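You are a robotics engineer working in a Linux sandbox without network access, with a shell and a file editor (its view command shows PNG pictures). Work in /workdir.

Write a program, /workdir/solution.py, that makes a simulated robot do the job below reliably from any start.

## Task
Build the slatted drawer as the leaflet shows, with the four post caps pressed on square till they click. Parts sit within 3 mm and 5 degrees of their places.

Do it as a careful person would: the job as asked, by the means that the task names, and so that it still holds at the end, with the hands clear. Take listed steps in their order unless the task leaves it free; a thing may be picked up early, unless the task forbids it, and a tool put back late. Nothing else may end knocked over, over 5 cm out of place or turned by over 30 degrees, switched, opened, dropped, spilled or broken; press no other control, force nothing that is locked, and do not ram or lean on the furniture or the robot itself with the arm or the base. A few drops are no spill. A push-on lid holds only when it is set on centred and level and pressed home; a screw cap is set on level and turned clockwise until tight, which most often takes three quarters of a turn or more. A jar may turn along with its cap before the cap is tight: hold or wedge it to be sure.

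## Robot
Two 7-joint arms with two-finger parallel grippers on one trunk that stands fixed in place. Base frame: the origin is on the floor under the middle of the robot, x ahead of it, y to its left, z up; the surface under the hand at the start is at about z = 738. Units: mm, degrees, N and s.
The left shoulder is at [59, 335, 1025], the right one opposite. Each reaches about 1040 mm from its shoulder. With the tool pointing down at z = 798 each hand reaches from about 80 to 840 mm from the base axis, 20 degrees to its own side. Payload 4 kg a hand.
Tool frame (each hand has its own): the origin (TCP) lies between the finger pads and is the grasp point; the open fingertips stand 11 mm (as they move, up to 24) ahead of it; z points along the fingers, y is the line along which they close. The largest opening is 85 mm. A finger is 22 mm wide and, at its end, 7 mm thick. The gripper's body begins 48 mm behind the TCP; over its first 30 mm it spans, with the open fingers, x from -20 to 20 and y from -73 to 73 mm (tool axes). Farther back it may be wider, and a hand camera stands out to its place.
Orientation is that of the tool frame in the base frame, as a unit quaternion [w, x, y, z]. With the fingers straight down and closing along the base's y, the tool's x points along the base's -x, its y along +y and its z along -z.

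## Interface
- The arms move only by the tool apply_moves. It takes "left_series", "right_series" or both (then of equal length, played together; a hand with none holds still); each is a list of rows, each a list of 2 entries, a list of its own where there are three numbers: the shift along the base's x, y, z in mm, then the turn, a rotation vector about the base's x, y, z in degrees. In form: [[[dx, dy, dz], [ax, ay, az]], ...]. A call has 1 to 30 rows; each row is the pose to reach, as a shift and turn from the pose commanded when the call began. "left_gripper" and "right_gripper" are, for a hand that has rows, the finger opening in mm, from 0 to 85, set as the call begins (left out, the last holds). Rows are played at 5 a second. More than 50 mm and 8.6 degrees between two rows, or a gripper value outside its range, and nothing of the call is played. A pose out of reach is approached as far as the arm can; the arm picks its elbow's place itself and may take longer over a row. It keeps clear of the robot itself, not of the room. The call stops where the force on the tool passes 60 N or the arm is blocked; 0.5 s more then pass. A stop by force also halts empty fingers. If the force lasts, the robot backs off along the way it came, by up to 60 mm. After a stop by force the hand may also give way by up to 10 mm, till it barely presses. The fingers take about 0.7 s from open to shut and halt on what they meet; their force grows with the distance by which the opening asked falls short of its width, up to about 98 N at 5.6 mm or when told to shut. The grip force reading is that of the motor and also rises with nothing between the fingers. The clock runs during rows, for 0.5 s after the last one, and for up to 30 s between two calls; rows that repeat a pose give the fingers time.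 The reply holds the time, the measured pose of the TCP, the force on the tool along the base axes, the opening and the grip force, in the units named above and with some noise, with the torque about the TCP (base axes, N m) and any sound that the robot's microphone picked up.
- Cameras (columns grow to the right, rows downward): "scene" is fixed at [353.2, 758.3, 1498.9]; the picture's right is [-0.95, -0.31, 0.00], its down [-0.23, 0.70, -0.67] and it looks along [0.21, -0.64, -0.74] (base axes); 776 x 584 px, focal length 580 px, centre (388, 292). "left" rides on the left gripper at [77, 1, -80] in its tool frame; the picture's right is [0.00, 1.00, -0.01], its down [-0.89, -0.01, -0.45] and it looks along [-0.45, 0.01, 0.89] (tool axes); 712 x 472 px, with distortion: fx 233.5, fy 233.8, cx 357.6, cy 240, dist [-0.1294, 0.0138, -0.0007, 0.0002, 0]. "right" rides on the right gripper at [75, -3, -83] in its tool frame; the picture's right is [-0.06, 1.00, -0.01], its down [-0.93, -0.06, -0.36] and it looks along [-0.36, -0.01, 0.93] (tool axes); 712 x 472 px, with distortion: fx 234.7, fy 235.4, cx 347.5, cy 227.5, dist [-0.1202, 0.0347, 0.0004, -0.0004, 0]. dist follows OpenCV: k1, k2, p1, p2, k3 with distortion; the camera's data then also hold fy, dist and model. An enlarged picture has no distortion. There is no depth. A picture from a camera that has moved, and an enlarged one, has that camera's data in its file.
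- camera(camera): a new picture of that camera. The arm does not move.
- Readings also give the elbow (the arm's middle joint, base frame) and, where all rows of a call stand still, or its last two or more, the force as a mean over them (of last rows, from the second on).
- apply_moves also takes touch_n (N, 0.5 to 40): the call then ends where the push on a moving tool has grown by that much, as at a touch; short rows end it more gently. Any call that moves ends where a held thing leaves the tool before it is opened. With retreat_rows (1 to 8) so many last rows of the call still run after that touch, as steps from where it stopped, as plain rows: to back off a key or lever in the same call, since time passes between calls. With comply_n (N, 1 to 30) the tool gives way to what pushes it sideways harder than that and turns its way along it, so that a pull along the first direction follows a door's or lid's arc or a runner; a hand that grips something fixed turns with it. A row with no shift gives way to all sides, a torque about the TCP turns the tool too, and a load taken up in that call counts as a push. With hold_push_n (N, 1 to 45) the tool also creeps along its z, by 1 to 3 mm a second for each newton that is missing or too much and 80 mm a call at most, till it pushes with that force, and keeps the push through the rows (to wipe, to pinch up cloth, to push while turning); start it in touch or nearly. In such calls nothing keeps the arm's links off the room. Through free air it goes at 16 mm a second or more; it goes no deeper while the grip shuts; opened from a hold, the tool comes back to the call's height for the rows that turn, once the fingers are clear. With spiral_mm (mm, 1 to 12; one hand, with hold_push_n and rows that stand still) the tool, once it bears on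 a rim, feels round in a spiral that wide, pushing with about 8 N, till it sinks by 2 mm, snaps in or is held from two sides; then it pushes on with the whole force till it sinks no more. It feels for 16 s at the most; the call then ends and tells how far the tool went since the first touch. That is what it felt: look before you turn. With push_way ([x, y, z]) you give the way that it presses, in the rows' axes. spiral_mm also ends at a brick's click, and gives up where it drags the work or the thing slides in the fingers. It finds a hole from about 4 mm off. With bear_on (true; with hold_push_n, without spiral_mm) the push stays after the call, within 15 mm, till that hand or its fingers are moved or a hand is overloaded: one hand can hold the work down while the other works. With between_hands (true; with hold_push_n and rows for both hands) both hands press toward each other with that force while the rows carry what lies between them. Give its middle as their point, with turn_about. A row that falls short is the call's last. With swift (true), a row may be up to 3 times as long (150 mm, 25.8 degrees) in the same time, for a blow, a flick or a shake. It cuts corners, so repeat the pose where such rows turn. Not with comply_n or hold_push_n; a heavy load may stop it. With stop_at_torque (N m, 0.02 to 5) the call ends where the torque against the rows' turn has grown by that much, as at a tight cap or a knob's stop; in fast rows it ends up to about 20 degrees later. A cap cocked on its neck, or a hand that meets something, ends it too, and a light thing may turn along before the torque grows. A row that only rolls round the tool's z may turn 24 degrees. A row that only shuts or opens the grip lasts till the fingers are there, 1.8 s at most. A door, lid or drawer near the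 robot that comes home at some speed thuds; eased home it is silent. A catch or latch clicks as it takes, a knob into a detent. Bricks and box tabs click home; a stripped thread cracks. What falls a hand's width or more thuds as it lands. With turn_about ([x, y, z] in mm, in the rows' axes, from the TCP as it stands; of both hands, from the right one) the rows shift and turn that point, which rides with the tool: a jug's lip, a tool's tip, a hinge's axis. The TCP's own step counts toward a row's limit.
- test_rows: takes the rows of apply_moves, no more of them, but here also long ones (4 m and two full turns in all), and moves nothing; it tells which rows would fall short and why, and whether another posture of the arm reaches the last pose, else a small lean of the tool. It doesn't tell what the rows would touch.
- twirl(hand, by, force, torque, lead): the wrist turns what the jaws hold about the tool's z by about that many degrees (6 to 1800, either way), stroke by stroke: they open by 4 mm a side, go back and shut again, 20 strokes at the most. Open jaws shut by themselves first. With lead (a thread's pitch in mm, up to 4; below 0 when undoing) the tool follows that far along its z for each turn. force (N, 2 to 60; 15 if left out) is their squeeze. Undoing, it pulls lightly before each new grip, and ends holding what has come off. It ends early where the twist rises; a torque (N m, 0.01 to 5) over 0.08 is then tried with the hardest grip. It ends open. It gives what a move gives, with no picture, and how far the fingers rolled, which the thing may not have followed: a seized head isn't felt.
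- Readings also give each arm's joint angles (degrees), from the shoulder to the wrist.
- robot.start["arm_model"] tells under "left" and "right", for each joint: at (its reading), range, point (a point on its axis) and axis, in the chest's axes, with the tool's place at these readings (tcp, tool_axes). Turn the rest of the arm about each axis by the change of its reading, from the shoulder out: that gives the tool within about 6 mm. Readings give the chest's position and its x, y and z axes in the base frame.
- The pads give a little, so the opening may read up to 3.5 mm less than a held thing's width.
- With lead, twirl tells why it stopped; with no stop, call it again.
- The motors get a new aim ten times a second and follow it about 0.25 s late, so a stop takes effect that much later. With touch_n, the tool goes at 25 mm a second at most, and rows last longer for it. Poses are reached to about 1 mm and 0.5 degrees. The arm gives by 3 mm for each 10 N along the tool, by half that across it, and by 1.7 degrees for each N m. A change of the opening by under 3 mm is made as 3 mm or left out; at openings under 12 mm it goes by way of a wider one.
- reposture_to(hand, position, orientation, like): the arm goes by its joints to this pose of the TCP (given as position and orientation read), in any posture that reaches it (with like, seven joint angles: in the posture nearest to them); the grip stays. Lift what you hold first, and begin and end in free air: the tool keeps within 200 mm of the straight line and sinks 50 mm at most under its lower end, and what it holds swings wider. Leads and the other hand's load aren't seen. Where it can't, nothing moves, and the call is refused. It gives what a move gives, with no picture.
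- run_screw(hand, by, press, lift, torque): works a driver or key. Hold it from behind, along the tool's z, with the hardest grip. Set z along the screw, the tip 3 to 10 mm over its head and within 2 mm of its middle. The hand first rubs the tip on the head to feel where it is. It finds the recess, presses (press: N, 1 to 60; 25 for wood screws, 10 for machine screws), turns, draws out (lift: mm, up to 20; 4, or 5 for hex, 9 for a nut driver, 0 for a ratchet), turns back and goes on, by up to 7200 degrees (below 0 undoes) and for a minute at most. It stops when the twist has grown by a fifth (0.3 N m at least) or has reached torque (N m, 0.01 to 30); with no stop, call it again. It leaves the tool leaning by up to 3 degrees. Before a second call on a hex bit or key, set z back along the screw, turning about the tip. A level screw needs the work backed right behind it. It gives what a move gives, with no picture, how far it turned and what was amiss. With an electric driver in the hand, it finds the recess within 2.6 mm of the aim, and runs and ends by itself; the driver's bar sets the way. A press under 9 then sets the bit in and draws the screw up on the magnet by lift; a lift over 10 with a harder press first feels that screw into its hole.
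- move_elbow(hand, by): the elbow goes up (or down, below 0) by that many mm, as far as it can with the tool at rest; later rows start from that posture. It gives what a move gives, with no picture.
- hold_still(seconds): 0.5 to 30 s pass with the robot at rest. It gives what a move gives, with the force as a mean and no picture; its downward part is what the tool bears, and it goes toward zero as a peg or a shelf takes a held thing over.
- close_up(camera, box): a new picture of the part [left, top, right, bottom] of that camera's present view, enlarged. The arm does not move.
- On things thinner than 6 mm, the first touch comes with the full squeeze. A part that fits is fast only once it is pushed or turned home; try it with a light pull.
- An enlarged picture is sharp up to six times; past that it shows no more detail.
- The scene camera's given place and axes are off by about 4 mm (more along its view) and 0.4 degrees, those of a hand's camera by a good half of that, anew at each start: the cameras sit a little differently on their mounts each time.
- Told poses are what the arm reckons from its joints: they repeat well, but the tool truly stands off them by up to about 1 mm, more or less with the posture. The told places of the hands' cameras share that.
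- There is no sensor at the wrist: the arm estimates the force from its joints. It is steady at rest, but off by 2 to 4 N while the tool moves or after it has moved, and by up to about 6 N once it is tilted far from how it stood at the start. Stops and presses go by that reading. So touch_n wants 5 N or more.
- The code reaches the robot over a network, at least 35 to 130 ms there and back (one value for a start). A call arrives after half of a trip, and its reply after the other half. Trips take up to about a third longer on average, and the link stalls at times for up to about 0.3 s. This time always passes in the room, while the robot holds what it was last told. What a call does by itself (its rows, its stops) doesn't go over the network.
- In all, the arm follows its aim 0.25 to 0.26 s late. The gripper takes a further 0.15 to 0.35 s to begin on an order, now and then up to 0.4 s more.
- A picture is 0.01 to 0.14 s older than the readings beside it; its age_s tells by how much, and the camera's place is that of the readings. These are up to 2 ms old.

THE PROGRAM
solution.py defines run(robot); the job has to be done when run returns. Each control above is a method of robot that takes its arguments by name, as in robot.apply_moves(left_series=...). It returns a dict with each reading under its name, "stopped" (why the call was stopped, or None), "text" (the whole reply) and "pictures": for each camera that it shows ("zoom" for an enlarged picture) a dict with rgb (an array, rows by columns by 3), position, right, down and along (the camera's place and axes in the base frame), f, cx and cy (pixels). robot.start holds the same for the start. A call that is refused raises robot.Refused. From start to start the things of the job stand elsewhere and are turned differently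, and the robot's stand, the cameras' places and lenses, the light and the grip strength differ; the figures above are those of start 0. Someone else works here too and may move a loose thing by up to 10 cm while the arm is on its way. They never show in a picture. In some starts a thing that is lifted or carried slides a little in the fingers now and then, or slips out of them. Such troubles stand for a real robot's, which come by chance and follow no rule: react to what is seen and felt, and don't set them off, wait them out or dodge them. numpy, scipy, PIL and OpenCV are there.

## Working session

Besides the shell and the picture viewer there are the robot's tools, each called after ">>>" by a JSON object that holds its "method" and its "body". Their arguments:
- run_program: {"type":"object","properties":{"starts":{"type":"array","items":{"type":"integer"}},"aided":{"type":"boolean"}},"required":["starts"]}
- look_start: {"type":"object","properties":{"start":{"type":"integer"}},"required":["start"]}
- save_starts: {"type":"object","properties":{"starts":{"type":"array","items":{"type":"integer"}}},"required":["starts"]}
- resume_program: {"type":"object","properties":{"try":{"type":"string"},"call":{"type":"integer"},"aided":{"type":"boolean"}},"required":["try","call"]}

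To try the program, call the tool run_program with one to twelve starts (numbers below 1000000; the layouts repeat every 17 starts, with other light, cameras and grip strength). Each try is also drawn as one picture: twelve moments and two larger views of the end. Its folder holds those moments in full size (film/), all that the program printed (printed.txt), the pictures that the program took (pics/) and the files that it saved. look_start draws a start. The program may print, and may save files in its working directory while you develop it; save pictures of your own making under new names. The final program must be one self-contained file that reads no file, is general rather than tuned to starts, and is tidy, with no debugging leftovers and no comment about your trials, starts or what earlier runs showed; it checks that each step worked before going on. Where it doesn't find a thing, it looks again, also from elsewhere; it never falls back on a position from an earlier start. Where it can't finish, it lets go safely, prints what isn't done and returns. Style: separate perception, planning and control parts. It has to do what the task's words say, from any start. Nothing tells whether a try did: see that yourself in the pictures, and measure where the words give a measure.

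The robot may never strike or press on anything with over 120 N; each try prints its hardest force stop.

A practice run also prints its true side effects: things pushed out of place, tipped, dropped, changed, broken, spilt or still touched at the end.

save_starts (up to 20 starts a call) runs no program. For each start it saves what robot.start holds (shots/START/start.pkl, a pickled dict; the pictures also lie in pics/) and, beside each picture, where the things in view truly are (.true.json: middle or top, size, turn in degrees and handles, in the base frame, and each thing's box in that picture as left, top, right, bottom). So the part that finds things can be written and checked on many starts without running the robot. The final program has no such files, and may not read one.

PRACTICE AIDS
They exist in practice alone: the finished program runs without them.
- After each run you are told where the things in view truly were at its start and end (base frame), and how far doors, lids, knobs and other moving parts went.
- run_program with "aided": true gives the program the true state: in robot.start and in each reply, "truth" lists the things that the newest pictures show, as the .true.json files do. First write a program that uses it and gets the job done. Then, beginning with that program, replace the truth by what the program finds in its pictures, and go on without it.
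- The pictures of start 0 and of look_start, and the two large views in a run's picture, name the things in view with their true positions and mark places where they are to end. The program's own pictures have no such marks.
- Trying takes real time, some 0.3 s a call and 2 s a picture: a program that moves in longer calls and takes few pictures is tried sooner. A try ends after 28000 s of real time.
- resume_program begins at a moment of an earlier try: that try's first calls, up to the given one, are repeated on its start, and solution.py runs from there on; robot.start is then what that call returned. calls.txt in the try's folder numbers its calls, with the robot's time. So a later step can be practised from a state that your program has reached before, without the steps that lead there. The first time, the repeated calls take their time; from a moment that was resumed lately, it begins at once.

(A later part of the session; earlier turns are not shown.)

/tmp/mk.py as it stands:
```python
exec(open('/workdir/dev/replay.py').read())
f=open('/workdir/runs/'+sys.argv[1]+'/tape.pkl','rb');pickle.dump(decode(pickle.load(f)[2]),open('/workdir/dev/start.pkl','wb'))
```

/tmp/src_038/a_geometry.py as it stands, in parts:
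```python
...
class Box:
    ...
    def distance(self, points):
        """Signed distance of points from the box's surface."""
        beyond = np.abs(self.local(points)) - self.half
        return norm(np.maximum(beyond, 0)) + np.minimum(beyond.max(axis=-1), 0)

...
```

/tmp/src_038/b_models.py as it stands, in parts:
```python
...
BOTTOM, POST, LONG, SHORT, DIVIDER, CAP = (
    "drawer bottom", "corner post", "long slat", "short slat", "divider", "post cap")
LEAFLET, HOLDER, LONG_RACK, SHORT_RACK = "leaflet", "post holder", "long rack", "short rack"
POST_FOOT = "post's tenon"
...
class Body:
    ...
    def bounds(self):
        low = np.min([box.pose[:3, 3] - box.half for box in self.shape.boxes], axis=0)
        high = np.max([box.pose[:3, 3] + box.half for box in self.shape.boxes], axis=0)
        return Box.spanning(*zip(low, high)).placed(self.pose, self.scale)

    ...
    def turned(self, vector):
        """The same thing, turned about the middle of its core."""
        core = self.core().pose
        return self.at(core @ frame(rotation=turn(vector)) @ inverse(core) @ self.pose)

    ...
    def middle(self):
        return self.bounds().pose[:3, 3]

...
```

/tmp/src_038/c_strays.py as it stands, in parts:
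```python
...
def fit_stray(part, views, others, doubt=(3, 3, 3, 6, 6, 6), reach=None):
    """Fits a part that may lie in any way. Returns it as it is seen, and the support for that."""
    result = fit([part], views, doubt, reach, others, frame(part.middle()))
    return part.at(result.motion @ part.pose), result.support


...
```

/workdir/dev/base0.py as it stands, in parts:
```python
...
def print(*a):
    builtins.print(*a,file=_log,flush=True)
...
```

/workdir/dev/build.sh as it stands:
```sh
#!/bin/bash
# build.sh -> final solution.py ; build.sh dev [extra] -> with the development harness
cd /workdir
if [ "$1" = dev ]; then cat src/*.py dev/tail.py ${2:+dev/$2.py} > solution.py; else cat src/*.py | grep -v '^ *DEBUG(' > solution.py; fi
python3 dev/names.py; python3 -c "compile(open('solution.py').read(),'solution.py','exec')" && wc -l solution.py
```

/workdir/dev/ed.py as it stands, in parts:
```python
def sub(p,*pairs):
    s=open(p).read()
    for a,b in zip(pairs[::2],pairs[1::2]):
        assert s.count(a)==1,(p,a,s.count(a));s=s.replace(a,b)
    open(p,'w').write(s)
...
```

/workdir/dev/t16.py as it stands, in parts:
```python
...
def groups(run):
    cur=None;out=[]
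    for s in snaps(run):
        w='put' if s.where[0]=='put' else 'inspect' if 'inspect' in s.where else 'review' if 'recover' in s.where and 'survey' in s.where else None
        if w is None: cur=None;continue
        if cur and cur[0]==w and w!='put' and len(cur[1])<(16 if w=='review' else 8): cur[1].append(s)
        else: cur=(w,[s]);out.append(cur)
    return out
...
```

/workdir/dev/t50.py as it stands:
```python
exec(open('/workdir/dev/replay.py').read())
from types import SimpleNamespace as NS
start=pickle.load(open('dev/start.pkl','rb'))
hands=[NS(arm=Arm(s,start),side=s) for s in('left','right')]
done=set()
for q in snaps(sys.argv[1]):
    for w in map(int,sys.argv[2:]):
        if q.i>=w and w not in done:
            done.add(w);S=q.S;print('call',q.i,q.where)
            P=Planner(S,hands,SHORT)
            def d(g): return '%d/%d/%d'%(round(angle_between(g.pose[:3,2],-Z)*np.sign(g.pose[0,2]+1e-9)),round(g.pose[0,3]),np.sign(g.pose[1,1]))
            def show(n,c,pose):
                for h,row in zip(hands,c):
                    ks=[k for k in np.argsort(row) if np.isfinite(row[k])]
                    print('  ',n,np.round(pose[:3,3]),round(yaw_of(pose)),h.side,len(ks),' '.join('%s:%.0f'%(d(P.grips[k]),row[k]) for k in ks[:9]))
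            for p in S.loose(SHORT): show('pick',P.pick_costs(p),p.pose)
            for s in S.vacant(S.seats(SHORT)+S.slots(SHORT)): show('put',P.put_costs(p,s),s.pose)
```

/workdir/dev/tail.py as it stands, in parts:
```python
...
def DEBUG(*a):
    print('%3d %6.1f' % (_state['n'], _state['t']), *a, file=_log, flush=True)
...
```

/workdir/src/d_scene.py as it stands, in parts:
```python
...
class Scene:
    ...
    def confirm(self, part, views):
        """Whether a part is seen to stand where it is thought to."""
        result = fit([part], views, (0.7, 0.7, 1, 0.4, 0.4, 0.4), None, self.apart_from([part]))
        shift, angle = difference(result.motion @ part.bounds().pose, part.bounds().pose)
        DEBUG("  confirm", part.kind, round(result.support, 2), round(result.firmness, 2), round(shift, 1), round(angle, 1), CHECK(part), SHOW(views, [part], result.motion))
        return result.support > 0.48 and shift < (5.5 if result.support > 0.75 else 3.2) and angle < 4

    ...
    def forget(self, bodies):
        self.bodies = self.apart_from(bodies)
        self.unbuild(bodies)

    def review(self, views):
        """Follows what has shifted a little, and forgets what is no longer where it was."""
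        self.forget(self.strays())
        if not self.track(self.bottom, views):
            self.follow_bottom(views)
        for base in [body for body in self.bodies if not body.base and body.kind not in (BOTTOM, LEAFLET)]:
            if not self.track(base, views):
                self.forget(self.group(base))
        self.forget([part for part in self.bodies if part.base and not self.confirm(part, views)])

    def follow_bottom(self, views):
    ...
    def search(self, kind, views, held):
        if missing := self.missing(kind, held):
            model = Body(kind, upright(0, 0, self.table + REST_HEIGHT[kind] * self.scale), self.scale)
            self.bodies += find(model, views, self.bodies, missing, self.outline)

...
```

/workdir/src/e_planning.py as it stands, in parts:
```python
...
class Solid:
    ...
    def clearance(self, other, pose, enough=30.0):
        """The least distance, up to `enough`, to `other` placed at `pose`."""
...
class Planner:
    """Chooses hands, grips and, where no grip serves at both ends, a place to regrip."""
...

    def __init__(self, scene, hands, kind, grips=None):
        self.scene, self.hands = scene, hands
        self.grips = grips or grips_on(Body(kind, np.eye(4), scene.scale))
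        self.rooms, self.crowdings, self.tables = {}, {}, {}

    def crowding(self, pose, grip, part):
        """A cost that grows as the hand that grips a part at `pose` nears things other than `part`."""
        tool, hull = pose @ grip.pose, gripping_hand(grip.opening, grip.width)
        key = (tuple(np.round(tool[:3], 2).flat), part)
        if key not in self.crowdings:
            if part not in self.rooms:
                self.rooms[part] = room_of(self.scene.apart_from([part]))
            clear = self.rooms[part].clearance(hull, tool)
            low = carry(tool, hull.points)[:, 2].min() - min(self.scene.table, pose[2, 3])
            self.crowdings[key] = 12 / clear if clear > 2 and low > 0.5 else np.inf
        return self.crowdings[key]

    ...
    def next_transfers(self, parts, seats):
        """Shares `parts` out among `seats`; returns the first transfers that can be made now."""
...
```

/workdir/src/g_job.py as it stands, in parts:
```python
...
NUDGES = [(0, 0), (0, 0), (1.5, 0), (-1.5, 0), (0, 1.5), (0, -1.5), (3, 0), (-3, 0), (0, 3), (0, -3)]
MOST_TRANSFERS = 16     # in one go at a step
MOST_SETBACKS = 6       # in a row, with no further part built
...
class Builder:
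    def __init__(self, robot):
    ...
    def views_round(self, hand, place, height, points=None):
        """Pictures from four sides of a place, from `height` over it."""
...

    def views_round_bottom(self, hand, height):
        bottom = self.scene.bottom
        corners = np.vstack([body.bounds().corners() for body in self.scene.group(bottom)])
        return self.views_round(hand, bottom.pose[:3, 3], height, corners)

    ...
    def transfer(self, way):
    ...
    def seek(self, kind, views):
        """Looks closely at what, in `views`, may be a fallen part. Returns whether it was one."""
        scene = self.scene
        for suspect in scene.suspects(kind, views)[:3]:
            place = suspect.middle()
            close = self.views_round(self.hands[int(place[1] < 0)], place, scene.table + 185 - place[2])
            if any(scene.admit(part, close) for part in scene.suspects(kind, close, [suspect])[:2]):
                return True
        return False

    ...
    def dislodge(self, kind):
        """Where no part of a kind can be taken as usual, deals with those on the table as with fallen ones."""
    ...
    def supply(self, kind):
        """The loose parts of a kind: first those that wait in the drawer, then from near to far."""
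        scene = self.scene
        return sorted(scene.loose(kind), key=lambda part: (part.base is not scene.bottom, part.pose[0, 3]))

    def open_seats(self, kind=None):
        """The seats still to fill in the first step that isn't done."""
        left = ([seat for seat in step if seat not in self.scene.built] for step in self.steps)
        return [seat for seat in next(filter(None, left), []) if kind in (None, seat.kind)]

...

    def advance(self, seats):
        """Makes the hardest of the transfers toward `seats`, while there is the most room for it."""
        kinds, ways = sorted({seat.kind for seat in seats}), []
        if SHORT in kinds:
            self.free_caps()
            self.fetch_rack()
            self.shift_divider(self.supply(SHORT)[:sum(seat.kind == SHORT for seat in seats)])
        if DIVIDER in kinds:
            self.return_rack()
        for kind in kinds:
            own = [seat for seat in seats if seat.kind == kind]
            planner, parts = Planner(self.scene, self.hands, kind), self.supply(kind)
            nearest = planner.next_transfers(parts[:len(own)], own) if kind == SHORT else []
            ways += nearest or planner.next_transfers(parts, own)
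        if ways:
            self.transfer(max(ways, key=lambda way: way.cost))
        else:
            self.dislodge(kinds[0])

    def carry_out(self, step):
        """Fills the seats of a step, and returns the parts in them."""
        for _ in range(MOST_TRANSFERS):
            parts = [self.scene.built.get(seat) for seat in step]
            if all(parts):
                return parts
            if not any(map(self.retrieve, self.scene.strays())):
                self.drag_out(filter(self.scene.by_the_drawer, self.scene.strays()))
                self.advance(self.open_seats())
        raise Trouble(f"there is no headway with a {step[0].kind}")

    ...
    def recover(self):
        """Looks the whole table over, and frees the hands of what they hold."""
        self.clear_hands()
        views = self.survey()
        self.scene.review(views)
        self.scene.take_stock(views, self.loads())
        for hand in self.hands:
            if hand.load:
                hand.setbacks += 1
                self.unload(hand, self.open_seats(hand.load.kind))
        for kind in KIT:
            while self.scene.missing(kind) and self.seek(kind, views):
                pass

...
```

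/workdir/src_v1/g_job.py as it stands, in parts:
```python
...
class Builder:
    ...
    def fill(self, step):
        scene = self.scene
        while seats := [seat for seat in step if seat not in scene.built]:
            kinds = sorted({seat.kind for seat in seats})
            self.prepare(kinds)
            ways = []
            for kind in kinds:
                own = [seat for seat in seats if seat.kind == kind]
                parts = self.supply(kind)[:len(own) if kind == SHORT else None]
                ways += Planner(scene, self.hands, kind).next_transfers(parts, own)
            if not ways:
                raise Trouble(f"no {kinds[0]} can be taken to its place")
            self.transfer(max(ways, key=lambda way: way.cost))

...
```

```bash
cd /workdir; awk '$1>=120 && $1<=146' runs/044_start368/log.txt | cut -c1-150 | grep -v "track\|confirm .*slat\|confirm div" | head -30; echo; awk '$1>=398 && $1<=480' runs/044_start371/log.txt | cut -c1-150 | grep -v "confirm corner\|post cap" | head -60; grep -n -A42 "^def right_way_round" src/c_strays.py
```

```text
123  227.0   stray corner post 0.34 180 err(0.1 1.0 6.0, 90.2 tilt 0)
123  227.0   tenon [0.49 0.04]
123  227.0   level [0.94 0.8 ]
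123  227.0   admit corner post 0.94 180 err(0.1 1.0 6.1, 90.3 tilt 0)
123  227.0   pick up corner post left 1.1 legs 1 width 26 lean 0 41
127  239.2   close in corner post 0.96 [-0.7 -0.6 1.1 | -0.1 1.2 -1.1] err(0.2 -1.0 -6.1, 90.3 tilt 0) err(0.4 -1.5 -5.0, 91.4 tilt 0) 
130  244.9   gripped 26.5 26.1 62.3 [0.9, 1.1, 2.9]
131  246.5 HANDOVER corner post left [ 6.000e+02 -1.000e+00  1.018e+03] 170
137  260.6   close in corner post 0.94 [0.7 0.7 3.5 | 0.3 -0.8 -0.4] err(-1.1 -0.5 4.0, 90.9 tilt 84) err(-1.2 -0.0 7.4, 90.6 tilt 84) 
140  266.5   gripped 26.1 26.1 62.2 [-2.0, -2.3, 2.6]
142  269.7 TRANSFER corner post right tilt 10 cost 1.1 seat [-116.  -71.    0.]
144  276.6    ! reposture_to 

398  779.2   gripped 7.3 7.4 53.2 [0.6, 0.1, 1.2]
401  785.0   load long slat 0.91 [-0.3 -0.4 1.5 | -0.1 1.0 -0.0]
401  785.0   track drawer bottom 0.9 0.89 [0.5 -0.3 -0.8 | 0.0 -0.2 0.0] [0.1 0.1 0.2] 
403  791.2   sunk long slat (0, 0) [1.2] to 1.3 [0.4 0.3] [-0.6, 0.8, 1.3]
406  794.1   track drawer bottom 0.93 0.88 [-0.4 -0.4 -0.6 | -0.0 -0.2 -0.1] [0.1 0.1 0.1] 
406  794.1   confirm long slat 0.98 0.98 0.5 0.1 err(-0.4 0.2 -0.3, 0.4 tilt 0) 
406  794.1 TRANSFER long slat left tilt 0 cost 3.7 seat [ 0. 71. 45.]
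410  807.4   track long rack 0.97 0.92 [-0.5 -0.8 -0.8 | -0.0 0.1 0.0] [0.1 0.1 0.2] 
410  807.4   lengthwise 1.94=0.93/0.41@-14.3 2.01=0.94/0.46@-12.4 3.81=1.00/1.00@0.3 3.96=1.00/1.00@0.4 3.81=1.00/1.00@0.4 1.19=0.92/0.33@12.8 0.98=0.
410  807.4   pinpoint long slat 1.0 1.0 [-0.1 0.4 -0.0 | -0.0 -0.0 -0.0] [0.3 0.1] err(-1.3 0.3 0.3, 0.2 tilt 0) 
413  812.7   gripped 7.6 7.4 53.6 [0.9, -3.9, 0.8]
416  817.8   load long slat 0.96 [0.1 -0.1 4.0 | -0.1 -1.2 0.1]
416  817.8   track drawer bottom 0.86 0.86 [-0.5 0.9 -1.4 | 0.3 0.0 0.1] [0.1 0.1 0.1] 
418  824.0   sunk long slat (0, 0) [1.2] to 0.9 [ 0.5 -0.4] [-0.3, -1.9, 2.1]
421  826.9   track drawer bottom 0.88 0.87 [0.7 -0.4 -1.6 | 0.2 0.4 -0.0] [0.1 0.1 0.1] 
421  826.9   confirm long slat 0.98 0.98 0.3 0.2 err(-0.8 1.1 -1.1, 0.5 tilt 0) 
421  826.9 TRANSFER short slat left tilt 0 cost 2.7 seat [-116.    0.   45.]
423  833.6   track short rack 0.83 0.73 [0.2 -0.5 -0.6 | 0.1 -0.0 -0.0] [0.1 0.1 0.1] 
423  833.6   lengthwise 1.32=0.89/0.50@-12.9 1.32=0.90/0.50@-12.8 3.69=0.99/0.98@0.1 3.84=0.99/0.98@0.1 3.69=0.99/0.97@0.1 2.22=0.87/0.35@7.5 1.59=0.8
423  833.6   pinpoint short slat 0.99 0.98 [-0.0 0.1 0.0 | 0.0 0.0 -0.0] [0.3 0.1] err(-0.6 0.8 0.3, 0.1 tilt 0) 
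426  838.8   gripped 7.6 7.4 53.6 [0.2, -2.7, 0.5]
429  844.6   load short slat 0.98 [-0.6 0.3 -0.8 | -0.0 0.3 -0.1]
429  844.6   track drawer bottom 0.79 0.73 [-0.3 0.4 -1.1 | -0.2 -0.3 -0.1] [0.1 0.1 0.1] 
431  850.8   sunk short slat (0, 0) [1.2] to 0.0 [0.5 0.2] [0.3, -3.3, 2.0]
434  853.7   track drawer bottom 0.84 0.82 [0.3 0.2 -0.2 | -0.3 -0.2 -0.0] [0.1 0.1 0.1] 
434  853.7   confirm short slat 0.95 0.94 0.2 0.1 err(0.1 0.5 -0.1, -0.6 tilt 0) 
434  853.7 TROUBLE no short slat can be taken to its place
468  893.2   track drawer bottom 0.81 0.8 [0.1 -0.1 -1.7 | 0.1 0.2 0.1] [0.1 0.1 0.1] 
468  893.2   track post holder 0.92 0.92 [0.3 -0.1 1.4 | -0.1 0.1 0.0] [0.2 0.1 0.3] 
468  893.2   track long rack 0.91 0.87 [-0.4 0.8 -0.8 | 0.1 -0.0 0.6] [0.2 0.2 0.3] 
468  893.2   track short rack 0.75 0.72 [-0.7 -0.4 1.8 | 0.1 -0.9 -0.1] [0.2 0.2 0.3] 
468  893.2   confirm short slat 0.93 0.91 1.3 0.9 err(-1.7 -0.2 2.7, -0.1 tilt 0) 
468  893.2   confirm long slat 0.79 0.32 3.3 1.8 err(-0.7 1.7 -1.2, 0.5 tilt 0) 
468  893.2   confirm long slat 0.82 0.51 0.0 0.3 err(-0.0 1.0 -0.9, 0.5 tilt 0) 
468  893.2   confirm short slat 0.73 0.37 0.9 0.5 err(-0.3 0.2 -1.1, 0.5 tilt 0) 
468  893.2   confirm short slat 0.86 0.57 1.0 0.4 err(-0.5 1.5 -1.0, 0.5 tilt 0) 
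468  893.2   confirm divider 0.91 0.9 3.9 3.3 err(3.4 2.0 1.1, -0.1 tilt 3) 
468  893.2   confirm long slat 0.77 0.77 1.4 4.9 err(-0.2 1.1 -1.1, 0.5 tilt 0) 
468  893.2   confirm long slat 0.87 0.82 1.0 0.9 err(-0.8 1.7 -1.5, 0.5 tilt 0) 
468  893.2   confirm short slat 0.84 0.83 1.0 0.3 err(0.6 0.2 -1.3, -0.5 tilt 0) 
468  893.2 find long slat [306. 472. 781.] 88 0.28 0.14 [0.8 0.6]
468  893.2 find long slat [484. 114. 781.] 72 0.74 0.74 [0.8 0.2]
468  893.2 find long slat [752. 218. 781.] 92 0.49 0.41 [0.5 0.3]
468  893.2 find long slat [ 288. -412.  781.] 90 0.4 0.16 [0.6 0.5]
468  893.2 find long slat [590. 398. 781.] 102 0.29 0.15 [1.  0.3]
468  893.2 find long slat [510. -12. 781.] 160 0.46 0.13 [0.6 0.2]
468  893.2 find long slat [584. 124. 781.] 112 0.25 0.24 [0.3 0.2]
468  893.2 find long slat [772.  14. 781.] 90 0.36 0.1 [0.6 0.3]
468  893.2 find long slat [294. 494. 781.] 100 0.3 0.16 [1.  0.6]
468  893.2 find long slat [562. 116. 781.] 48 0.28 0.28 [0.3 0.2]
468  893.2 find long slat [ 536. -236.  781.] 76 0.31 0.23 [0.5 0.2]
468  893.2 find long slat [ 564. -208.  781.] 76 0.32 0.3 [0.4 0.2]
468  893.2 stock 
468  893.2   stray long slat 0.11 167 at(518 121 745, 77)
468  893.2   stray long slat 0.1 169 err(-0.8 -11.0 -0.5, 0.6 tilt 0)
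477  936.8   stray long slat 0.13 164 err(5.6 7.2 0.1, 0.4 tilt 0)
477  936.8   stray long slat 0.07 16 at(646 83 752, 71)
477  936.8   level [0.82 0.85]
477  936.8   admit long slat 0.85 0 err(1.8 8.3 -1.1, 0.4 tilt 0)
477  936.8 TRANSFER long slat None tilt None cost 0.0 seat [  0. -71.  45.]
121:def right_way_round(part, views, others):
122-    """Of the ways in which a part can fill its core, the one that is seen."""
123-    ways = [part, part.turned(180 * X)]
124-    if part.kind == POST:
125-        feet = [fit_stray(replace(way, kind=POST_FOOT), views, [way, *others], (0.5, 0.5, 0.5, 0, 0, 0))
126-                for way in ways]
127-        DEBUG("  tenon", np.round([support for _, support in feet], 2))
128-        ways = [ways[int(feet[1][1] > feet[0][1])].turned(yaw * Z) for yaw in (0, 90, 180, 270)]
129-    if part.kind == DIVIDER:
130-        ways = [way.at(way.pose @ frame(shift * part.scale * Z)) for way in ways for shift in (0, TAB, -TAB)]
131-    if part.kind in (POST, DIVIDER):
132-        return max((fit_stray(way, views, others) for way in ways), key=lambda pair: pair[1])[0]
133-    part = min(ways, key=Body.tilt)
134-    return part.turned(180 * X) if part.kind == CAP and hole_on_top(part, views) else part
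135-
136-
137-def hole_on_top(cap, views):
138-    """Whether the face that is taken for a cap's top has the hole, rather than its underside."""
139-    x, y = np.mgrid[-11:11.5:0.5, -11:11.5:0.5]
140-    detail = []
141-    for level, facing in ((CAP_HEIGHT, 1), (0, -1)):
142-        face, contrasts = carry(cap.pose, cap.scale * np.dstack([x, y, np.full_like(x, level)])), []
143-        for view in views:
144-            squareness = facing * unit(view.pose[:3, 3] - cap.middle()) @ cap.pose[:3, 2]
145-            if squareness > 0.38 and view.shows(face, []).all():
146-                shade = np.log(view.colours(view.pixels(face)).mean(axis=2) + 5)
147-                fine = cv2.GaussianBlur(shade, (0, 0), 1.5) - cv2.GaussianBlur(shade, (0, 0), 4)
148-                contrasts.append(fine[10:-10, 10:-10].std())
149-        detail.append(np.median(contrasts) if contrasts else HOLE_CONTRAST)
150-    DEBUG("  hole", np.round(detail, 3))
151-    return detail[0] > detail[1]
152-
153-
154-def find_strays(model, views, scene, hints):
155-    """What looks like `model`, lying anyhow on the table or on the known things; the likeliest first."""
156-    maps = [EdgeMap(view, model.shape.material, scene) for view in views]
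157-    core, guesses = model.core(), [(1.0, hint.core().pose) for hint in hints]
158-    inner = np.array(list(itertools.product((-0.7, 0, 0.7), repeat=3))) * (core.half - 4)
159-    for line in lines_in_space(maps, scene.table, 2 * core.half.max() + 20)[:80]:
160-        poses = poses_on_line(core.half, line)
161-        points = inner @ poses[:, :3, :3].swapaxes(1, 2) + poses[:, None, :3, 3]
162-        free = points[..., 2] > scene.table
163-        for body in scene.bodies:
```

View /workdir/runs/044_start371/film.png

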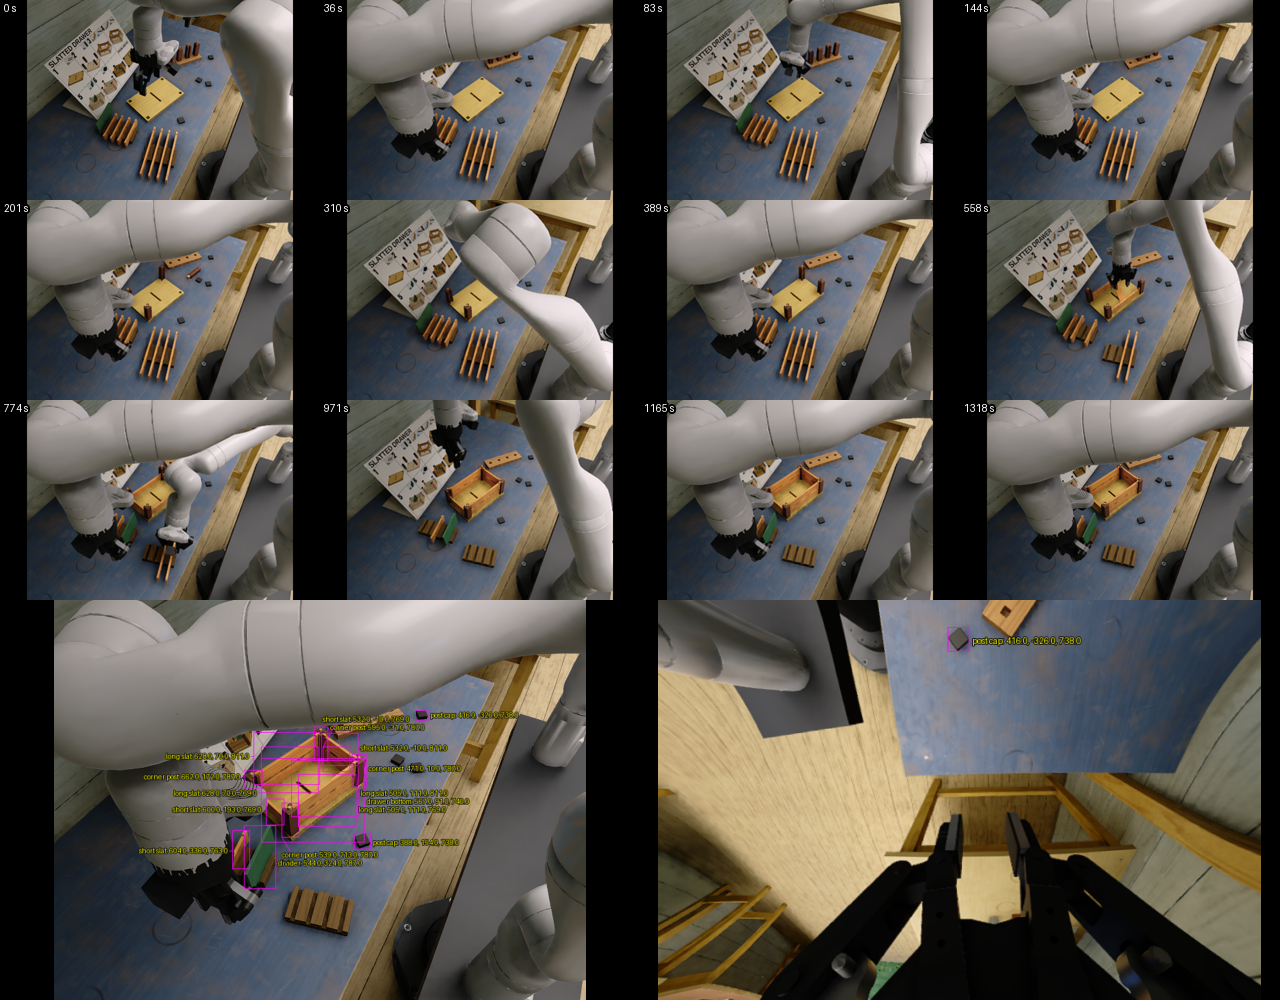

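```bash
cd /workdir; export OMP_NUM_THREADS=1; python3 /tmp/mk.py 044_start371; python3 dev/t50.py 044_start371 436 | cut -c1-120; awk '$1>=390 && $1<=393' runs/044_start371/log.txt | grep -v "find\|confirm\|cap" | cut -c1-200; grep -h -A3 "  tenon" runs/0[234]*/log.txt | grep -E "tenon|admit" | awk '{$1="";$2="";printf "%s", $0; if ($3=="admit") print ""}' | sed -E 's/ +/ /g; s/admit corner post//; s/err\([^t]*//' | tr '\n' ';'; echo; grep -n -A16 "^def post_shape" src/b_models.py; grep -n -A8 "^def block_shape" src/b_models.py; grep -n "POST_FOOT\|STUD" src/b_models.py | head -5; python3 - <<'E'
import glob,re
n=bad=0
for f in sorted(glob.glob('runs/03[1-9]*/log.txt')+glob.glob('runs/04*/log.txt')):
    for l in open(f):
        m=re.search(r'confirm ([a-z ]+) ([\d.]+) ([\d.]+) ([\d.]+) ([\d.]+) (.*)',l)
        if m:
            n+=1;s,_,d,a=map(float,m.groups()[1:5])
            if not(s>.48 and d<(5.5 if s>.75 else 3.2) and a<4): print(f[5:-8],l.strip()[:110])
print(n)
E
```

```text
call 437 ['survey', 'recover', 'attempt', 'build']
   pick [603. 336. 742.] 101 left 0 
   pick [603. 336. 742.] 101 right 0 
   put [586. 198. 790.] 162 left 16 0/0/1:0 10/-2/1:1 -10/2/1:1 20/-4/1:3 0/-20/1:3 0/20/1:3 -10/-18/1:4 10/18/1:4 10/-2
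   put [586. 198. 790.] 162 right 14 -30/6/1:7 -30/6/-1:7 -20/25/1:8 -20/25/-1:8 -30/-14/1:11 -30/-14/-1:11 -30/27/-1:11
   put [665. 347. 742.] 100 left 53 0/0/-1:2 0/0/1:2 10/-2/1:3 -10/2/-1:3 -10/2/1:3 10/-2/-1:3 0/-20/1:5 0/-20/-1:5 0/20
   put [665. 347. 742.] 100 right 0 
   put [634. 342. 742.] 100 left 48 0/0/-1:2 0/0/1:2 -10/2/1:3 -10/2/-1:3 10/-2/1:3 10/-2/-1:3 0/20/1:5 0/20/-1:5 0/-20/
   put [634. 342. 742.] 100 right 0 
   put [572. 331. 742.] 100 left 0 
   put [572. 331. 742.] 100 right 0 
393  761.7   track drawer bottom 0.85 0.85 [-0.2 -0.2 -1.4 | -0.3 -0.1 0.0] [0.1 0.1 0.2] 
393  761.7   track post holder 0.92 0.9 [0.6 -0.1 1.4 | -0.1 -0.0 -0.1] [0.2 0.1 0.3] 
393  761.7   track long rack 0.9 0.86 [0.2 0.1 -0.0 | -0.1 0.2 0.1] [0.2 0.2 0.3] 
393  761.7   track short rack 0.87 0.73 [-0.7 -0.1 0.2 | 0.0 -0.1 0.3] [0.2 0.2 0.3] 
393  761.7 stock 
393  761.7 TRANSFER long slat right tilt 10 cost 4.2 seat [  0. -71.  45.]
 tenon [0.31 0.67]  0.9 0 tilt 0); tenon [0.11 0.89]  0.86 90 tilt 90); tenon [0.78 0.15]  0.93 90 tilt 90); tenon [0.92 0.05]  0.93 90 tilt 90); tenon [0.92 0.08]  0.91 90 tilt 90); tenon [1. 0.16]  0.98 90 tilt 90); tenon [0.9 0.14]  0.93 90 tilt 90); tenon [0.9 0.24]  0.99 90 tilt 90); tenon [0.83 0.31]  0.93 90 tilt 90); tenon [0.85 0.16]  0.92 90 tilt 90); tenon [0.84 0.22]  0.92 90 tilt 90); tenon [0.91 0.26]  0.9 90 tilt 90); tenon [0.76 0.44]  0.89 101 tilt 101); tenon [0.4 0.81]  0.96 0 tilt 0); tenon [0.91 0.08]  0.87 90 tilt 90); tenon [0.33 0.74]  0.98 90 tilt 90); tenon [0.23 0.84]  0.93 90 tilt 90); tenon [0.93 0.13]  0.89 90 tilt 90); tenon [0.4 0.97]  0.92 0 tilt 0); tenon [0.49 0.04]  0.94 180 tilt 0); tenon [0.89 0.14]  0.98 90 tilt 90);
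84:def post_shape():
85-    """Stands on its shoulder at z = 0, with grooves toward +x and +y."""
86-    side, floor, lip, tall = 13, 6, 4.4, (0, POST_HEIGHT)
87-    outline = [(side, -side), (side, -lip), (floor, -lip), (floor, lip), (side, lip), (side, side),
88-               (lip, side), (lip, floor), (-lip, floor), (-lip, side), (-side, side), (-side, -side)]
89-    blocks = [((-side, floor), (-side, floor), tall), ((-side, side), (-side, -lip), tall),
90-              ((-side, -lip), (-side, side), tall), ((lip, side), (lip, side), tall),
91-              ((-4, 4), (-4, 4), (0, POST_HEIGHT + STUD)), ((-7, 7), (-7, 7), (-TENON, 0))]
92-    return Shape("red", [Box.spanning(*block) for block in blocks],
93-                 prism_edges(outline, *tall, 0.9), 360.0)
94-
95-
96-def bottom_shape():
97-    """Its top face is at z = 0; the holes show at the foot of their 1 mm chamfers."""
98-    holes = [rectangle(7.25, 7.25, x, y) for x, y in rectangle(*SOCKET)] + [rectangle(4.3, 40.3)]
99-    edges = prism_edges(rectangle(130, 85), -PLATE, 0, 1.0)
100-    for hole in holes:
65:def block_shape(material, half_x, half_y, low, high, radius=1.0, symmetry=180.0):
66-    return Shape(material, [Box.spanning((-half_x, half_x), (-half_y, half_y), (low, high))],
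67-                 prism_edges(rectangle(half_x, half_y), low, high, radius), symmetry)
68-
69-
70-def board_shape(material, right_half, blocks):
71-    """An 8 mm board in the x-z plane, from the right half of its outline, bottom to top."""
72-    outline = right_half + [(-x, z) for x, z in reversed(right_half)]
73-    return Shape(material, [Box.spanning(xs, (-4, 4), zs) for xs, zs in blocks],
10:POST_FOOT = "post's tenon"
17:POST_HEIGHT, TENON, STUD = 90.7, 14.0, 8.0
91:              ((-4, 4), (-4, 4), (0, POST_HEIGHT + STUD)), ((-7, 7), (-7, 7), (-TENON, 0))]
108:    POST_FOOT: block_shape("pale", 7, 7, -TENON, 2),
216:            [Spot(CAP, bottom, upright(x, y, POST_HEIGHT), STUD) for x, y, _ in corners]]
044_start371 468  893.2   confirm long slat 0.77 0.77 1.4 4.9 err(-0.2 1.1 -1.1, 0.5 tilt 0)
044_start371 580 1074.2   confirm divider 0.89 0.89 3.6 4.0 err(3.3 1.9 -0.5, -0.1 tilt 3)
044_start371 580 1074.2   confirm long slat 0.76 0.37 2.0 5.1 err(1.9 8.3 -1.1, 0.4 tilt 0)
3958
```

```bash
cd /workdir; python3 - <<'E'
exec(open('dev/ed.py').read())
sub('src/c_strays.py','''        feet = [fit_stray(replace(way, kind=POST_FOOT), views, [way, *others], (0.5, 0.5, 0.5, 0, 0, 0))
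                for way in ways]
        DEBUG("  tenon", np.round([support for _, support in feet], 2))
        ways = [ways[int(feet[1][1] > feet[0][1])].turned(yaw * Z) for yaw in (0, 90, 180, 270)]
''','''        post = max(ways, key=lambda way: tenon_support(way, views, others))
        DEBUG("  tenon", np.round([tenon_support(way, views, others) for way in ways], 2))
        ways = [post.turned(yaw * Z) for yaw in (0, 90, 180, 270)]
''','''def right_way_round(''','''def tenon_support(post, views, others):
    """How well a post's tenon is seen; one that is sunk in a socket ranks between a stud and a tenon."""
    tenon = replace(post, kind=POST_FOOT)
    if any(other.bounds().distance(tenon.middle()) < 0 for other in others if other.kind in (BOTTOM, HOLDER)):
        return 0.62
    return fit_stray(tenon, views, [post, *others], (0.5, 0.5, 0.5, 0, 0, 0))[1]


def right_way_round(''')
sub('src/e_planning.py','''    def __init__(self, scene, hands, kind, grips=None):
        self.scene, self.hands = scene, hands
''','''    def __init__(self, scene, hands, kind, grips=None, margin=2.0):
        self.scene, self.hands = scene, hands
        self.margin = margin    # the least clearance between the hand's boxes and other things
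''','''12 / clear if clear > 2 and low > 0.5 else np.inf''','''12 / (spare + 2) if spare > 0 and low > 0.5 else np.inf''',
'''            clear = self.rooms[part].clearance(hull, tool)
''','''            spare = self.rooms[part].clearance(hull, tool) - self.margin
''')
sub('src/d_scene.py','''        """Follows what has shifted a little, and forgets what is no longer where it was."""''',
'''        """Follows what has shifted a little and forgets what is gone. Returns the standing parts in doubt."""''',
'''        self.forget([part for part in self.bodies if part.base and not self.confirm(part, views)])
''','''        return [part for part in self.bodies if part.base and not self.confirm(part, views)]
''')
sub('src/g_job.py','''    def views_round_bottom(self''','''    def close_views(self, body):
        """Pictures round a thing, by the nearer of the empty hands."""
        place = body.middle()
        hand = min(self.hands, key=lambda hand: (bool(hand.load), -hand.arm.sign * place[1]))
        return self.views_round(hand, place, self.scene.table + 185 - place[2])

    def views_round_bottom(self''',
'''            place = suspect.middle()
            close = self.views_round(self.hands[int(place[1] < 0)], place, scene.table + 185 - place[2])
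''','''            close = self.close_views(suspect)
''',
'''        self.scene.review(views)
''','''        for part in self.scene.review(views):
            if not self.scene.confirm(part, self.close_views(part)):
                self.scene.forget([part])
''',
'''        kinds, ways = sorted({seat.kind for seat in seats}), []
''','''        kinds = sorted({seat.kind for seat in seats})
''',
'''        for kind in kinds:
            own = [seat for seat in seats if seat.kind == kind]
            planner, parts = Planner(self.scene, self.hands, kind), self.supply(kind)
            nearest = planner.next_transfers(parts[:len(own)], own) if kind == SHORT else []
            ways += nearest or planner.next_transfers(parts, own)
        if ways:
            self.transfer(max(ways, key=lambda way: way.cost))
        else:
            self.dislodge(kinds[0])
''','''        for margin in MARGINS[:1] if CAP in kinds else MARGINS:
            if ways := [way for kind in kinds for way in self.ways_on(kind, margin)]:
                self.transfer(max(ways, key=lambda way: way.cost))
                return
        self.dislodge(kinds[0])
''',
'''    def advance(self, seats):
        """Makes the hardest of the transfers toward `seats`, while there is the most room for it."""
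        kinds = sorted({seat.kind for seat in seats})
''','''    def ways_on(self, kind, margin):
        """The transfers that can be made toward the open seats; the short rack is emptied from its near end."""
        planner = Planner(self.scene, self.hands, kind, margin=margin)
        parts, seats = self.supply(kind), self.open_seats(kind)
        nearest = planner.next_transfers(parts[:len(seats)], seats) if kind == SHORT else []
        return nearest or planner.next_transfers(parts, seats)

    def advance(self):
        """Makes the hardest of the transfers toward the open seats, while there is the most room for it."""
        kinds = sorted({seat.kind for seat in self.open_seats()})
''','self.advance(self.open_seats())','self.advance()',
'''MOST_TRANSFERS = 16 ''','''MARGINS = (2.0, -2.5)   # the hand's clearance: as a rule, and where it has to brush past a loose part
MOST_TRANSFERS = 16 ''')
E
export OMP_NUM_THREADS=1; python3 dev/plansim.py '(83,168,66,14)' | sed 's/np.float64//g' & python3 dev/state.py 044_start368 79 044_start371 434; wait; dev/build.sh dev x6; awk '$1>=560 && $1<=602' runs/044_start365/log.txt | grep -E "admit|stray|pick up" | cut -c1-110 | head -8
```

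```text
044_start368 82 162.3
044_start371 436 860.1
83 L 15 drawer bottom [63. 18.] FAIL no corner post can be taken to its place n 3 worst ('corner post', 'r', 10, (2.9), True) rack [0. 0.] 2
168 L 15 drawer bottom [62. 15.] FAIL no corner post can be taken to its place n 3 worst ('corner post', 'r', 10, (2.7), True) rack [0. 0.] 2
UNDEFINED seats in advance
2797 solution.py
566 1156.5   stray post cap 0.36 174 at(468 50 756, 78)
566 1156.5   admit post cap 0.91 0 at(468 50 755, 78)Traceback (most recent call last):
  File "/workdir/dev/plansim.py", line 45, in <module>
    for step in B.steps: B.carry_out(step)
                         ~~~~~~~~~~~^^^^^^
  File "/workdir/src/g_job.py", line 498, in carry_out
    self.advance()
    ~~~~~~~~~~~~^^
  File "/workdir/src/g_job.py", line 481, in advance
    self.shift_divider(self.supply(SHORT)[:sum(seat.kind == SHORT for seat in seats)])
                                                                              ^^^^^
NameError: name 'seats' is not defined. Did you mean: 'peaks'?
```

```bash
cd /workdir; python3 - <<'E'
exec(open('dev/ed.py').read())
sub('src/g_job.py','[:sum(seat.kind == SHORT for seat in seats)]','[:len(self.open_seats(SHORT))]')
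E
export OMP_NUM_THREADS=1; python3 dev/plansim.py '(66,14)' | sed 's/np.float64//g'; dev/build.sh dev x6
```

```text
66 L 15 short rack [ 61. -40.] ok n 20 worst ('short slat', 'r', 20, (inf), True) rack [0. 0.] 14
14 L 14 None [0. 0.] ok n 18 worst ('post cap', 'r', 10, (5.8), True) rack [0. 0.] 14
2797 solution.py
```

>>> {"method": "resume_program", "body": {"try": "044_start368", "call": 82, "aided": true}}

```text
start 368: the program ran to its end; ended at 692 s after 276 calls; force stops 0; side effects: none; picture: runs/045_start368/film.png
truly, at the start (base frame, mm): drawer bottom middle [535.0, 277.0, 757.0], turned 4.0 degrees; corner post middle [704.0, 62.0, 810.0], turned -116.0 degrees; corner post middle [682.0, 7.0, 810.0], turned 66.0 degrees; corner post middle [660.0, -47.0, 810.0], turned -22.0 degrees; corner post middle [638.0, -101.0, 810.0], turned 68.0 degrees; long slat middle [287.0, 513.0, 782.0], turned 88.0 degrees; long slat middle [321.0, 511.0, 782.0], turned 88.0 degrees; long slat middle [356.0, 510.0, 782.0], turned 88.0 degrees; long slat middle [390.0, 509.0, 782.0], turned 88.0 degrees; short slat middle [534.0, 452.0, 782.0], turned 106.0 degrees; short slat middle [567.0, 462.0, 782.0], turned 106.0 degrees; short slat middle [600.0, 471.0, 782.0], turned 106.0 degrees; short slat middle [633.0, 480.0, 782.0], turned 106.0 degrees; divider middle [665.0, 490.0, 807.0], turned 106.0 degrees; post cap middle [360.0, 83.0, 755.0], turned 159.0 degrees; post cap middle [415.0, -148.0, 755.0], turned 89.0 degrees
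truly, at the end (base frame, mm): drawer bottom middle [535.0, 277.0, 757.0], turned 4.0 degrees; corner post middle [646.0, 354.0, 808.0], turned -176.0 degrees; corner post middle [655.0, 213.0, 808.0], turned 93.0 degrees; corner post middle [415.0, 340.0, 808.0], turned -86.0 degrees; corner post middle [423.0, 199.0, 808.0], turned 3.0 degrees; long slat middle [539.0, 206.0, 834.0], turned 3.0 degrees; long slat middle [530.0, 347.0, 834.0], turned 3.0 degrees; long slat middle [540.0, 206.0, 788.0], turned 3.0 degrees; long slat middle [531.0, 347.0, 788.0], turned 3.0 degrees; short slat middle [419.0, 269.0, 788.0], turned 93.0 degrees; short slat middle [651.0, 283.0, 788.0], turned 94.0 degrees; short slat middle [419.0, 270.0, 834.0], turned 94.0 degrees; short slat middle [651.0, 283.0, 834.0], turned 94.0 degrees; divider middle [535.0, 277.0, 797.0], turned 94.0 degrees; post cap middle [423.0, 199.0, 864.0], turned -176.0 degrees; post cap middle [415.0, 340.0, 864.0], turned 94.0 degrees
The drawer is built, and all four caps have clicked.
```

>>> {"method": "resume_program", "body": {"try": "044_start371", "call": 436, "aided": true}}

```text
start 371: the program ran to its end; ended at 1147 s after 225 calls; force stops 0; side effects: none; picture: runs/046_start371/film.png
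truly, at the start (base frame, mm): drawer bottom middle [553.0, 96.0, 740.0], turned -108.0 degrees; corner post middle [598.0, -159.0, 789.0], turned 137.0 degrees; corner post middle [566.0, -202.0, 789.0], turned -127.0 degrees; corner post middle [533.0, -246.0, 789.0], turned 140.0 degrees; corner post middle [501.0, -289.0, 789.0], turned -35.0 degrees; long slat middle [347.0, 337.0, 763.0], turned 104.0 degrees; long slat middle [378.0, 345.0, 763.0], turned 104.0 degrees; long slat middle [408.0, 353.0, 763.0], turned 104.0 degrees; long slat middle [439.0, 360.0, 763.0], turned 104.0 degrees; short slat middle [543.0, 326.0, 763.0], turned -80.0 degrees; short slat middle [574.0, 331.0, 763.0], turned 100.0 degrees; short slat middle [605.0, 336.0, 763.0], turned -80.0 degrees; short slat middle [636.0, 341.0, 763.0], turned 100.0 degrees; divider middle [670.0, 330.0, 787.0], turned 101.0 degrees; post cap middle [388.0, 154.0, 738.0], turned -131.0 degrees; post cap middle [416.0, -326.0, 738.0], turned 125.0 degrees
truly, at the end (base frame, mm): drawer bottom middle [554.0, 94.0, 740.0], turned -108.0 degrees; corner post middle [649.0, 176.0, 787.0], turned 162.0 degrees; corner post middle [524.0, 216.0, 787.0], turned -108.0 degrees; corner post middle [584.0, -28.0, 787.0], turned 72.0 degrees; corner post middle [460.0, 12.0, 787.0], turned -17.0 degrees; long slat middle [617.0, 74.0, 811.0], turned 72.0 degrees; long slat middle [492.0, 113.0, 811.0], turned 72.0 degrees; long slat middle [492.0, 113.0, 769.0], turned 72.0 degrees; long slat middle [617.0, 74.0, 769.0], turned 72.0 degrees; short slat middle [587.0, 196.0, 769.0], turned -18.0 degrees; short slat middle [522.0, -8.0, 769.0], turned -18.0 degrees; short slat middle [604.0, 336.0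, 763.0], turned -79.0 degrees; short slat middle [521.0, -8.0, 811.0], turned 163.0 degrees; divider middle [544.0, 324.0, 787.0], turned 100.0 degrees; post cap middle [388.0, 154.0, 738.0], turned -131.0 degrees; post cap middle [416.0, -326.0, 738.0], turned 125.0 degrees
Not done: no short slat can be taken to its place. Not in place: 1 x divider, 1 x short slat, 4 x post cap
```

```bash
cd /workdir; for r in runs/04[56]*; do echo "== $r $(grep END $r/log.txt | cut -c16-)"; grep -E "TROUBLE|DRAG|tenon|admit|Error|TRANSFER" $r/log.txt | cut -c1-110 | head -6; done
```

```text
== runs/045_start368 cpu 37 n=15 worst shift 2.6 corner post yaw 1 corner post tilt 0 corner post
 44  229.7   tenon [0.48 0.62]
 44  229.7   admit corner post 0.89 0 err(0.2 1.2 -3.6, 0.7 tilt 0)
 44  229.7 TRANSFER corner post left tilt 10 cost 2.2 seat [116. -71.   0.]
 58  260.5 TRANSFER corner post right tilt 0 cost 0.8 seat [-116.  -71.    0.]
 72  288.3 TRANSFER corner post None tilt None cost 0.0 seat [116.  71.   0.]
 72  288.3 TRANSFER long slat left tilt 0 cost 3.0 seat [  0. -71.   0.]
== runs/046_start371 cpu 27 n=15 worst shift 355.1 post cap yaw 62 divider tilt 3 divider
 34  895.0 TROUBLE no short slat can be taken to its place
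 78  957.4 TROUBLE no short slat can be taken to its place
112  999.1 TROUBLE no short slat can be taken to its place
146 1037.2 TROUBLE no short slat can be taken to its place
190 1099.8 TROUBLE no short slat can be taken to its place
224 1141.6 TROUBLE no short slat can be taken to its place
```

```bash
cd /workdir && ls && wc -l src/*.py && cat dev/build.sh && ls runs | tail -20
```

```text
dev
pics
runs
shots
solution.py
src
src_v1
start0
   163 src/a_geometry.py
   251 src/b_models.py
   588 src/c_perception.py
   189 src/c_strays.py
   285 src/d_scene.py
   475 src/e_planning.py
   173 src/f_control.py
   579 src/g_job.py
  2703 total
#!/bin/bash
# build.sh -> final solution.py ; build.sh dev [extra] -> with the development harness
cd /workdir
if [ "$1" = dev ]; then cat src/*.py dev/tail.py ${2:+dev/$2.py} > solution.py; else cat src/*.py | grep -v '^ *DEBUG(' > solution.py; fi
python3 dev/names.py; python3 -c "compile(open('solution.py').read(),'solution.py','exec')" && wc -l solution.py
039_start1001
040_start1001
041_start310
042_start323
043_start328
043_start333
043_start336
043_start338
043_start339
043_start355
044_start360
044_start362
044_start364
044_start365
044_start366
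044_start368
044_start369
044_start371
045_start368
046_start371
```

```bash
cd /workdir && cat dev/t50.py && cat dev/state.py && cat dev/story.sh
```

```text
exec(open('/workdir/dev/replay.py').read())
from types import SimpleNamespace as NS
start=pickle.load(open('dev/start.pkl','rb'))
hands=[NS(arm=Arm(s,start),side=s) for s in('left','right')]
done=set()
for q in snaps(sys.argv[1]):
    for w in map(int,sys.argv[2:]):
        if q.i>=w and w not in done:
            done.add(w);S=q.S;print('call',q.i,q.where)
            P=Planner(S,hands,SHORT)
            def d(g): return '%d/%d/%d'%(round(angle_between(g.pose[:3,2],-Z)*np.sign(g.pose[0,2]+1e-9)),round(g.pose[0,3]),np.sign(g.pose[1,1]))
            def show(n,c,pose):
                for h,row in zip(hands,c):
                    ks=[k for k in np.argsort(row) if np.isfinite(row[k])]
                    print('  ',n,np.round(pose[:3,3]),round(yaw_of(pose)),h.side,len(ks),' '.join('%s:%.0f'%(d(P.grips[k]),row[k]) for k in ks[:9]))
            for p in S.loose(SHORT): show('pick',P.pick_costs(p),p.pose)
            for s in S.vacant(S.seats(SHORT)+S.slots(SHORT)): show('put',P.put_costs(p,s),s.pose)
# state.py RUN AFTER -> saves the state at the first survey after that call; prints the call to resume at
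exec(open('/workdir/dev/replay.py').read())
os.makedirs('dev/states',exist_ok=True)
for run,after in zip(sys.argv[1::2],sys.argv[2::2]):
    T=load_tape(run)
    i=next(i for i,(n,k,r) in enumerate(T) if i>int(after) and n=='close_up' and r['snap']['where'][0]=='survey')
    j=max(j for j in range(i) if T[j][0]=='apply_moves');r=T[j][2]
    pickle.dump((r['t'],r['left_position']+r['right_position'],decode(T[0][2]),T[i][2]['snap']),open(f'dev/states/{run}_{j}.pkl','wb'));print(run,j,r['t'])
#!/bin/bash
for p in "$@"; do for r in /workdir/runs/$p*; do echo "== ${r##*/}"; grep -E "TROUBLE|!|side view|examine|Error|Enough:|REFUSED|HANDOVER|admit|pick up|close in|DRAG|dragged|TRANSFER" $r/log.txt | grep -vE "heard: (snap|thud)$|reposture_to $" | sed -E 's/side view \[[^]]*\]/side view/; s/; the commanded.*//; s/\] err\([^)]*\) err/] err/' | cut -c1-140 | head -${N:-30}; done; done
```

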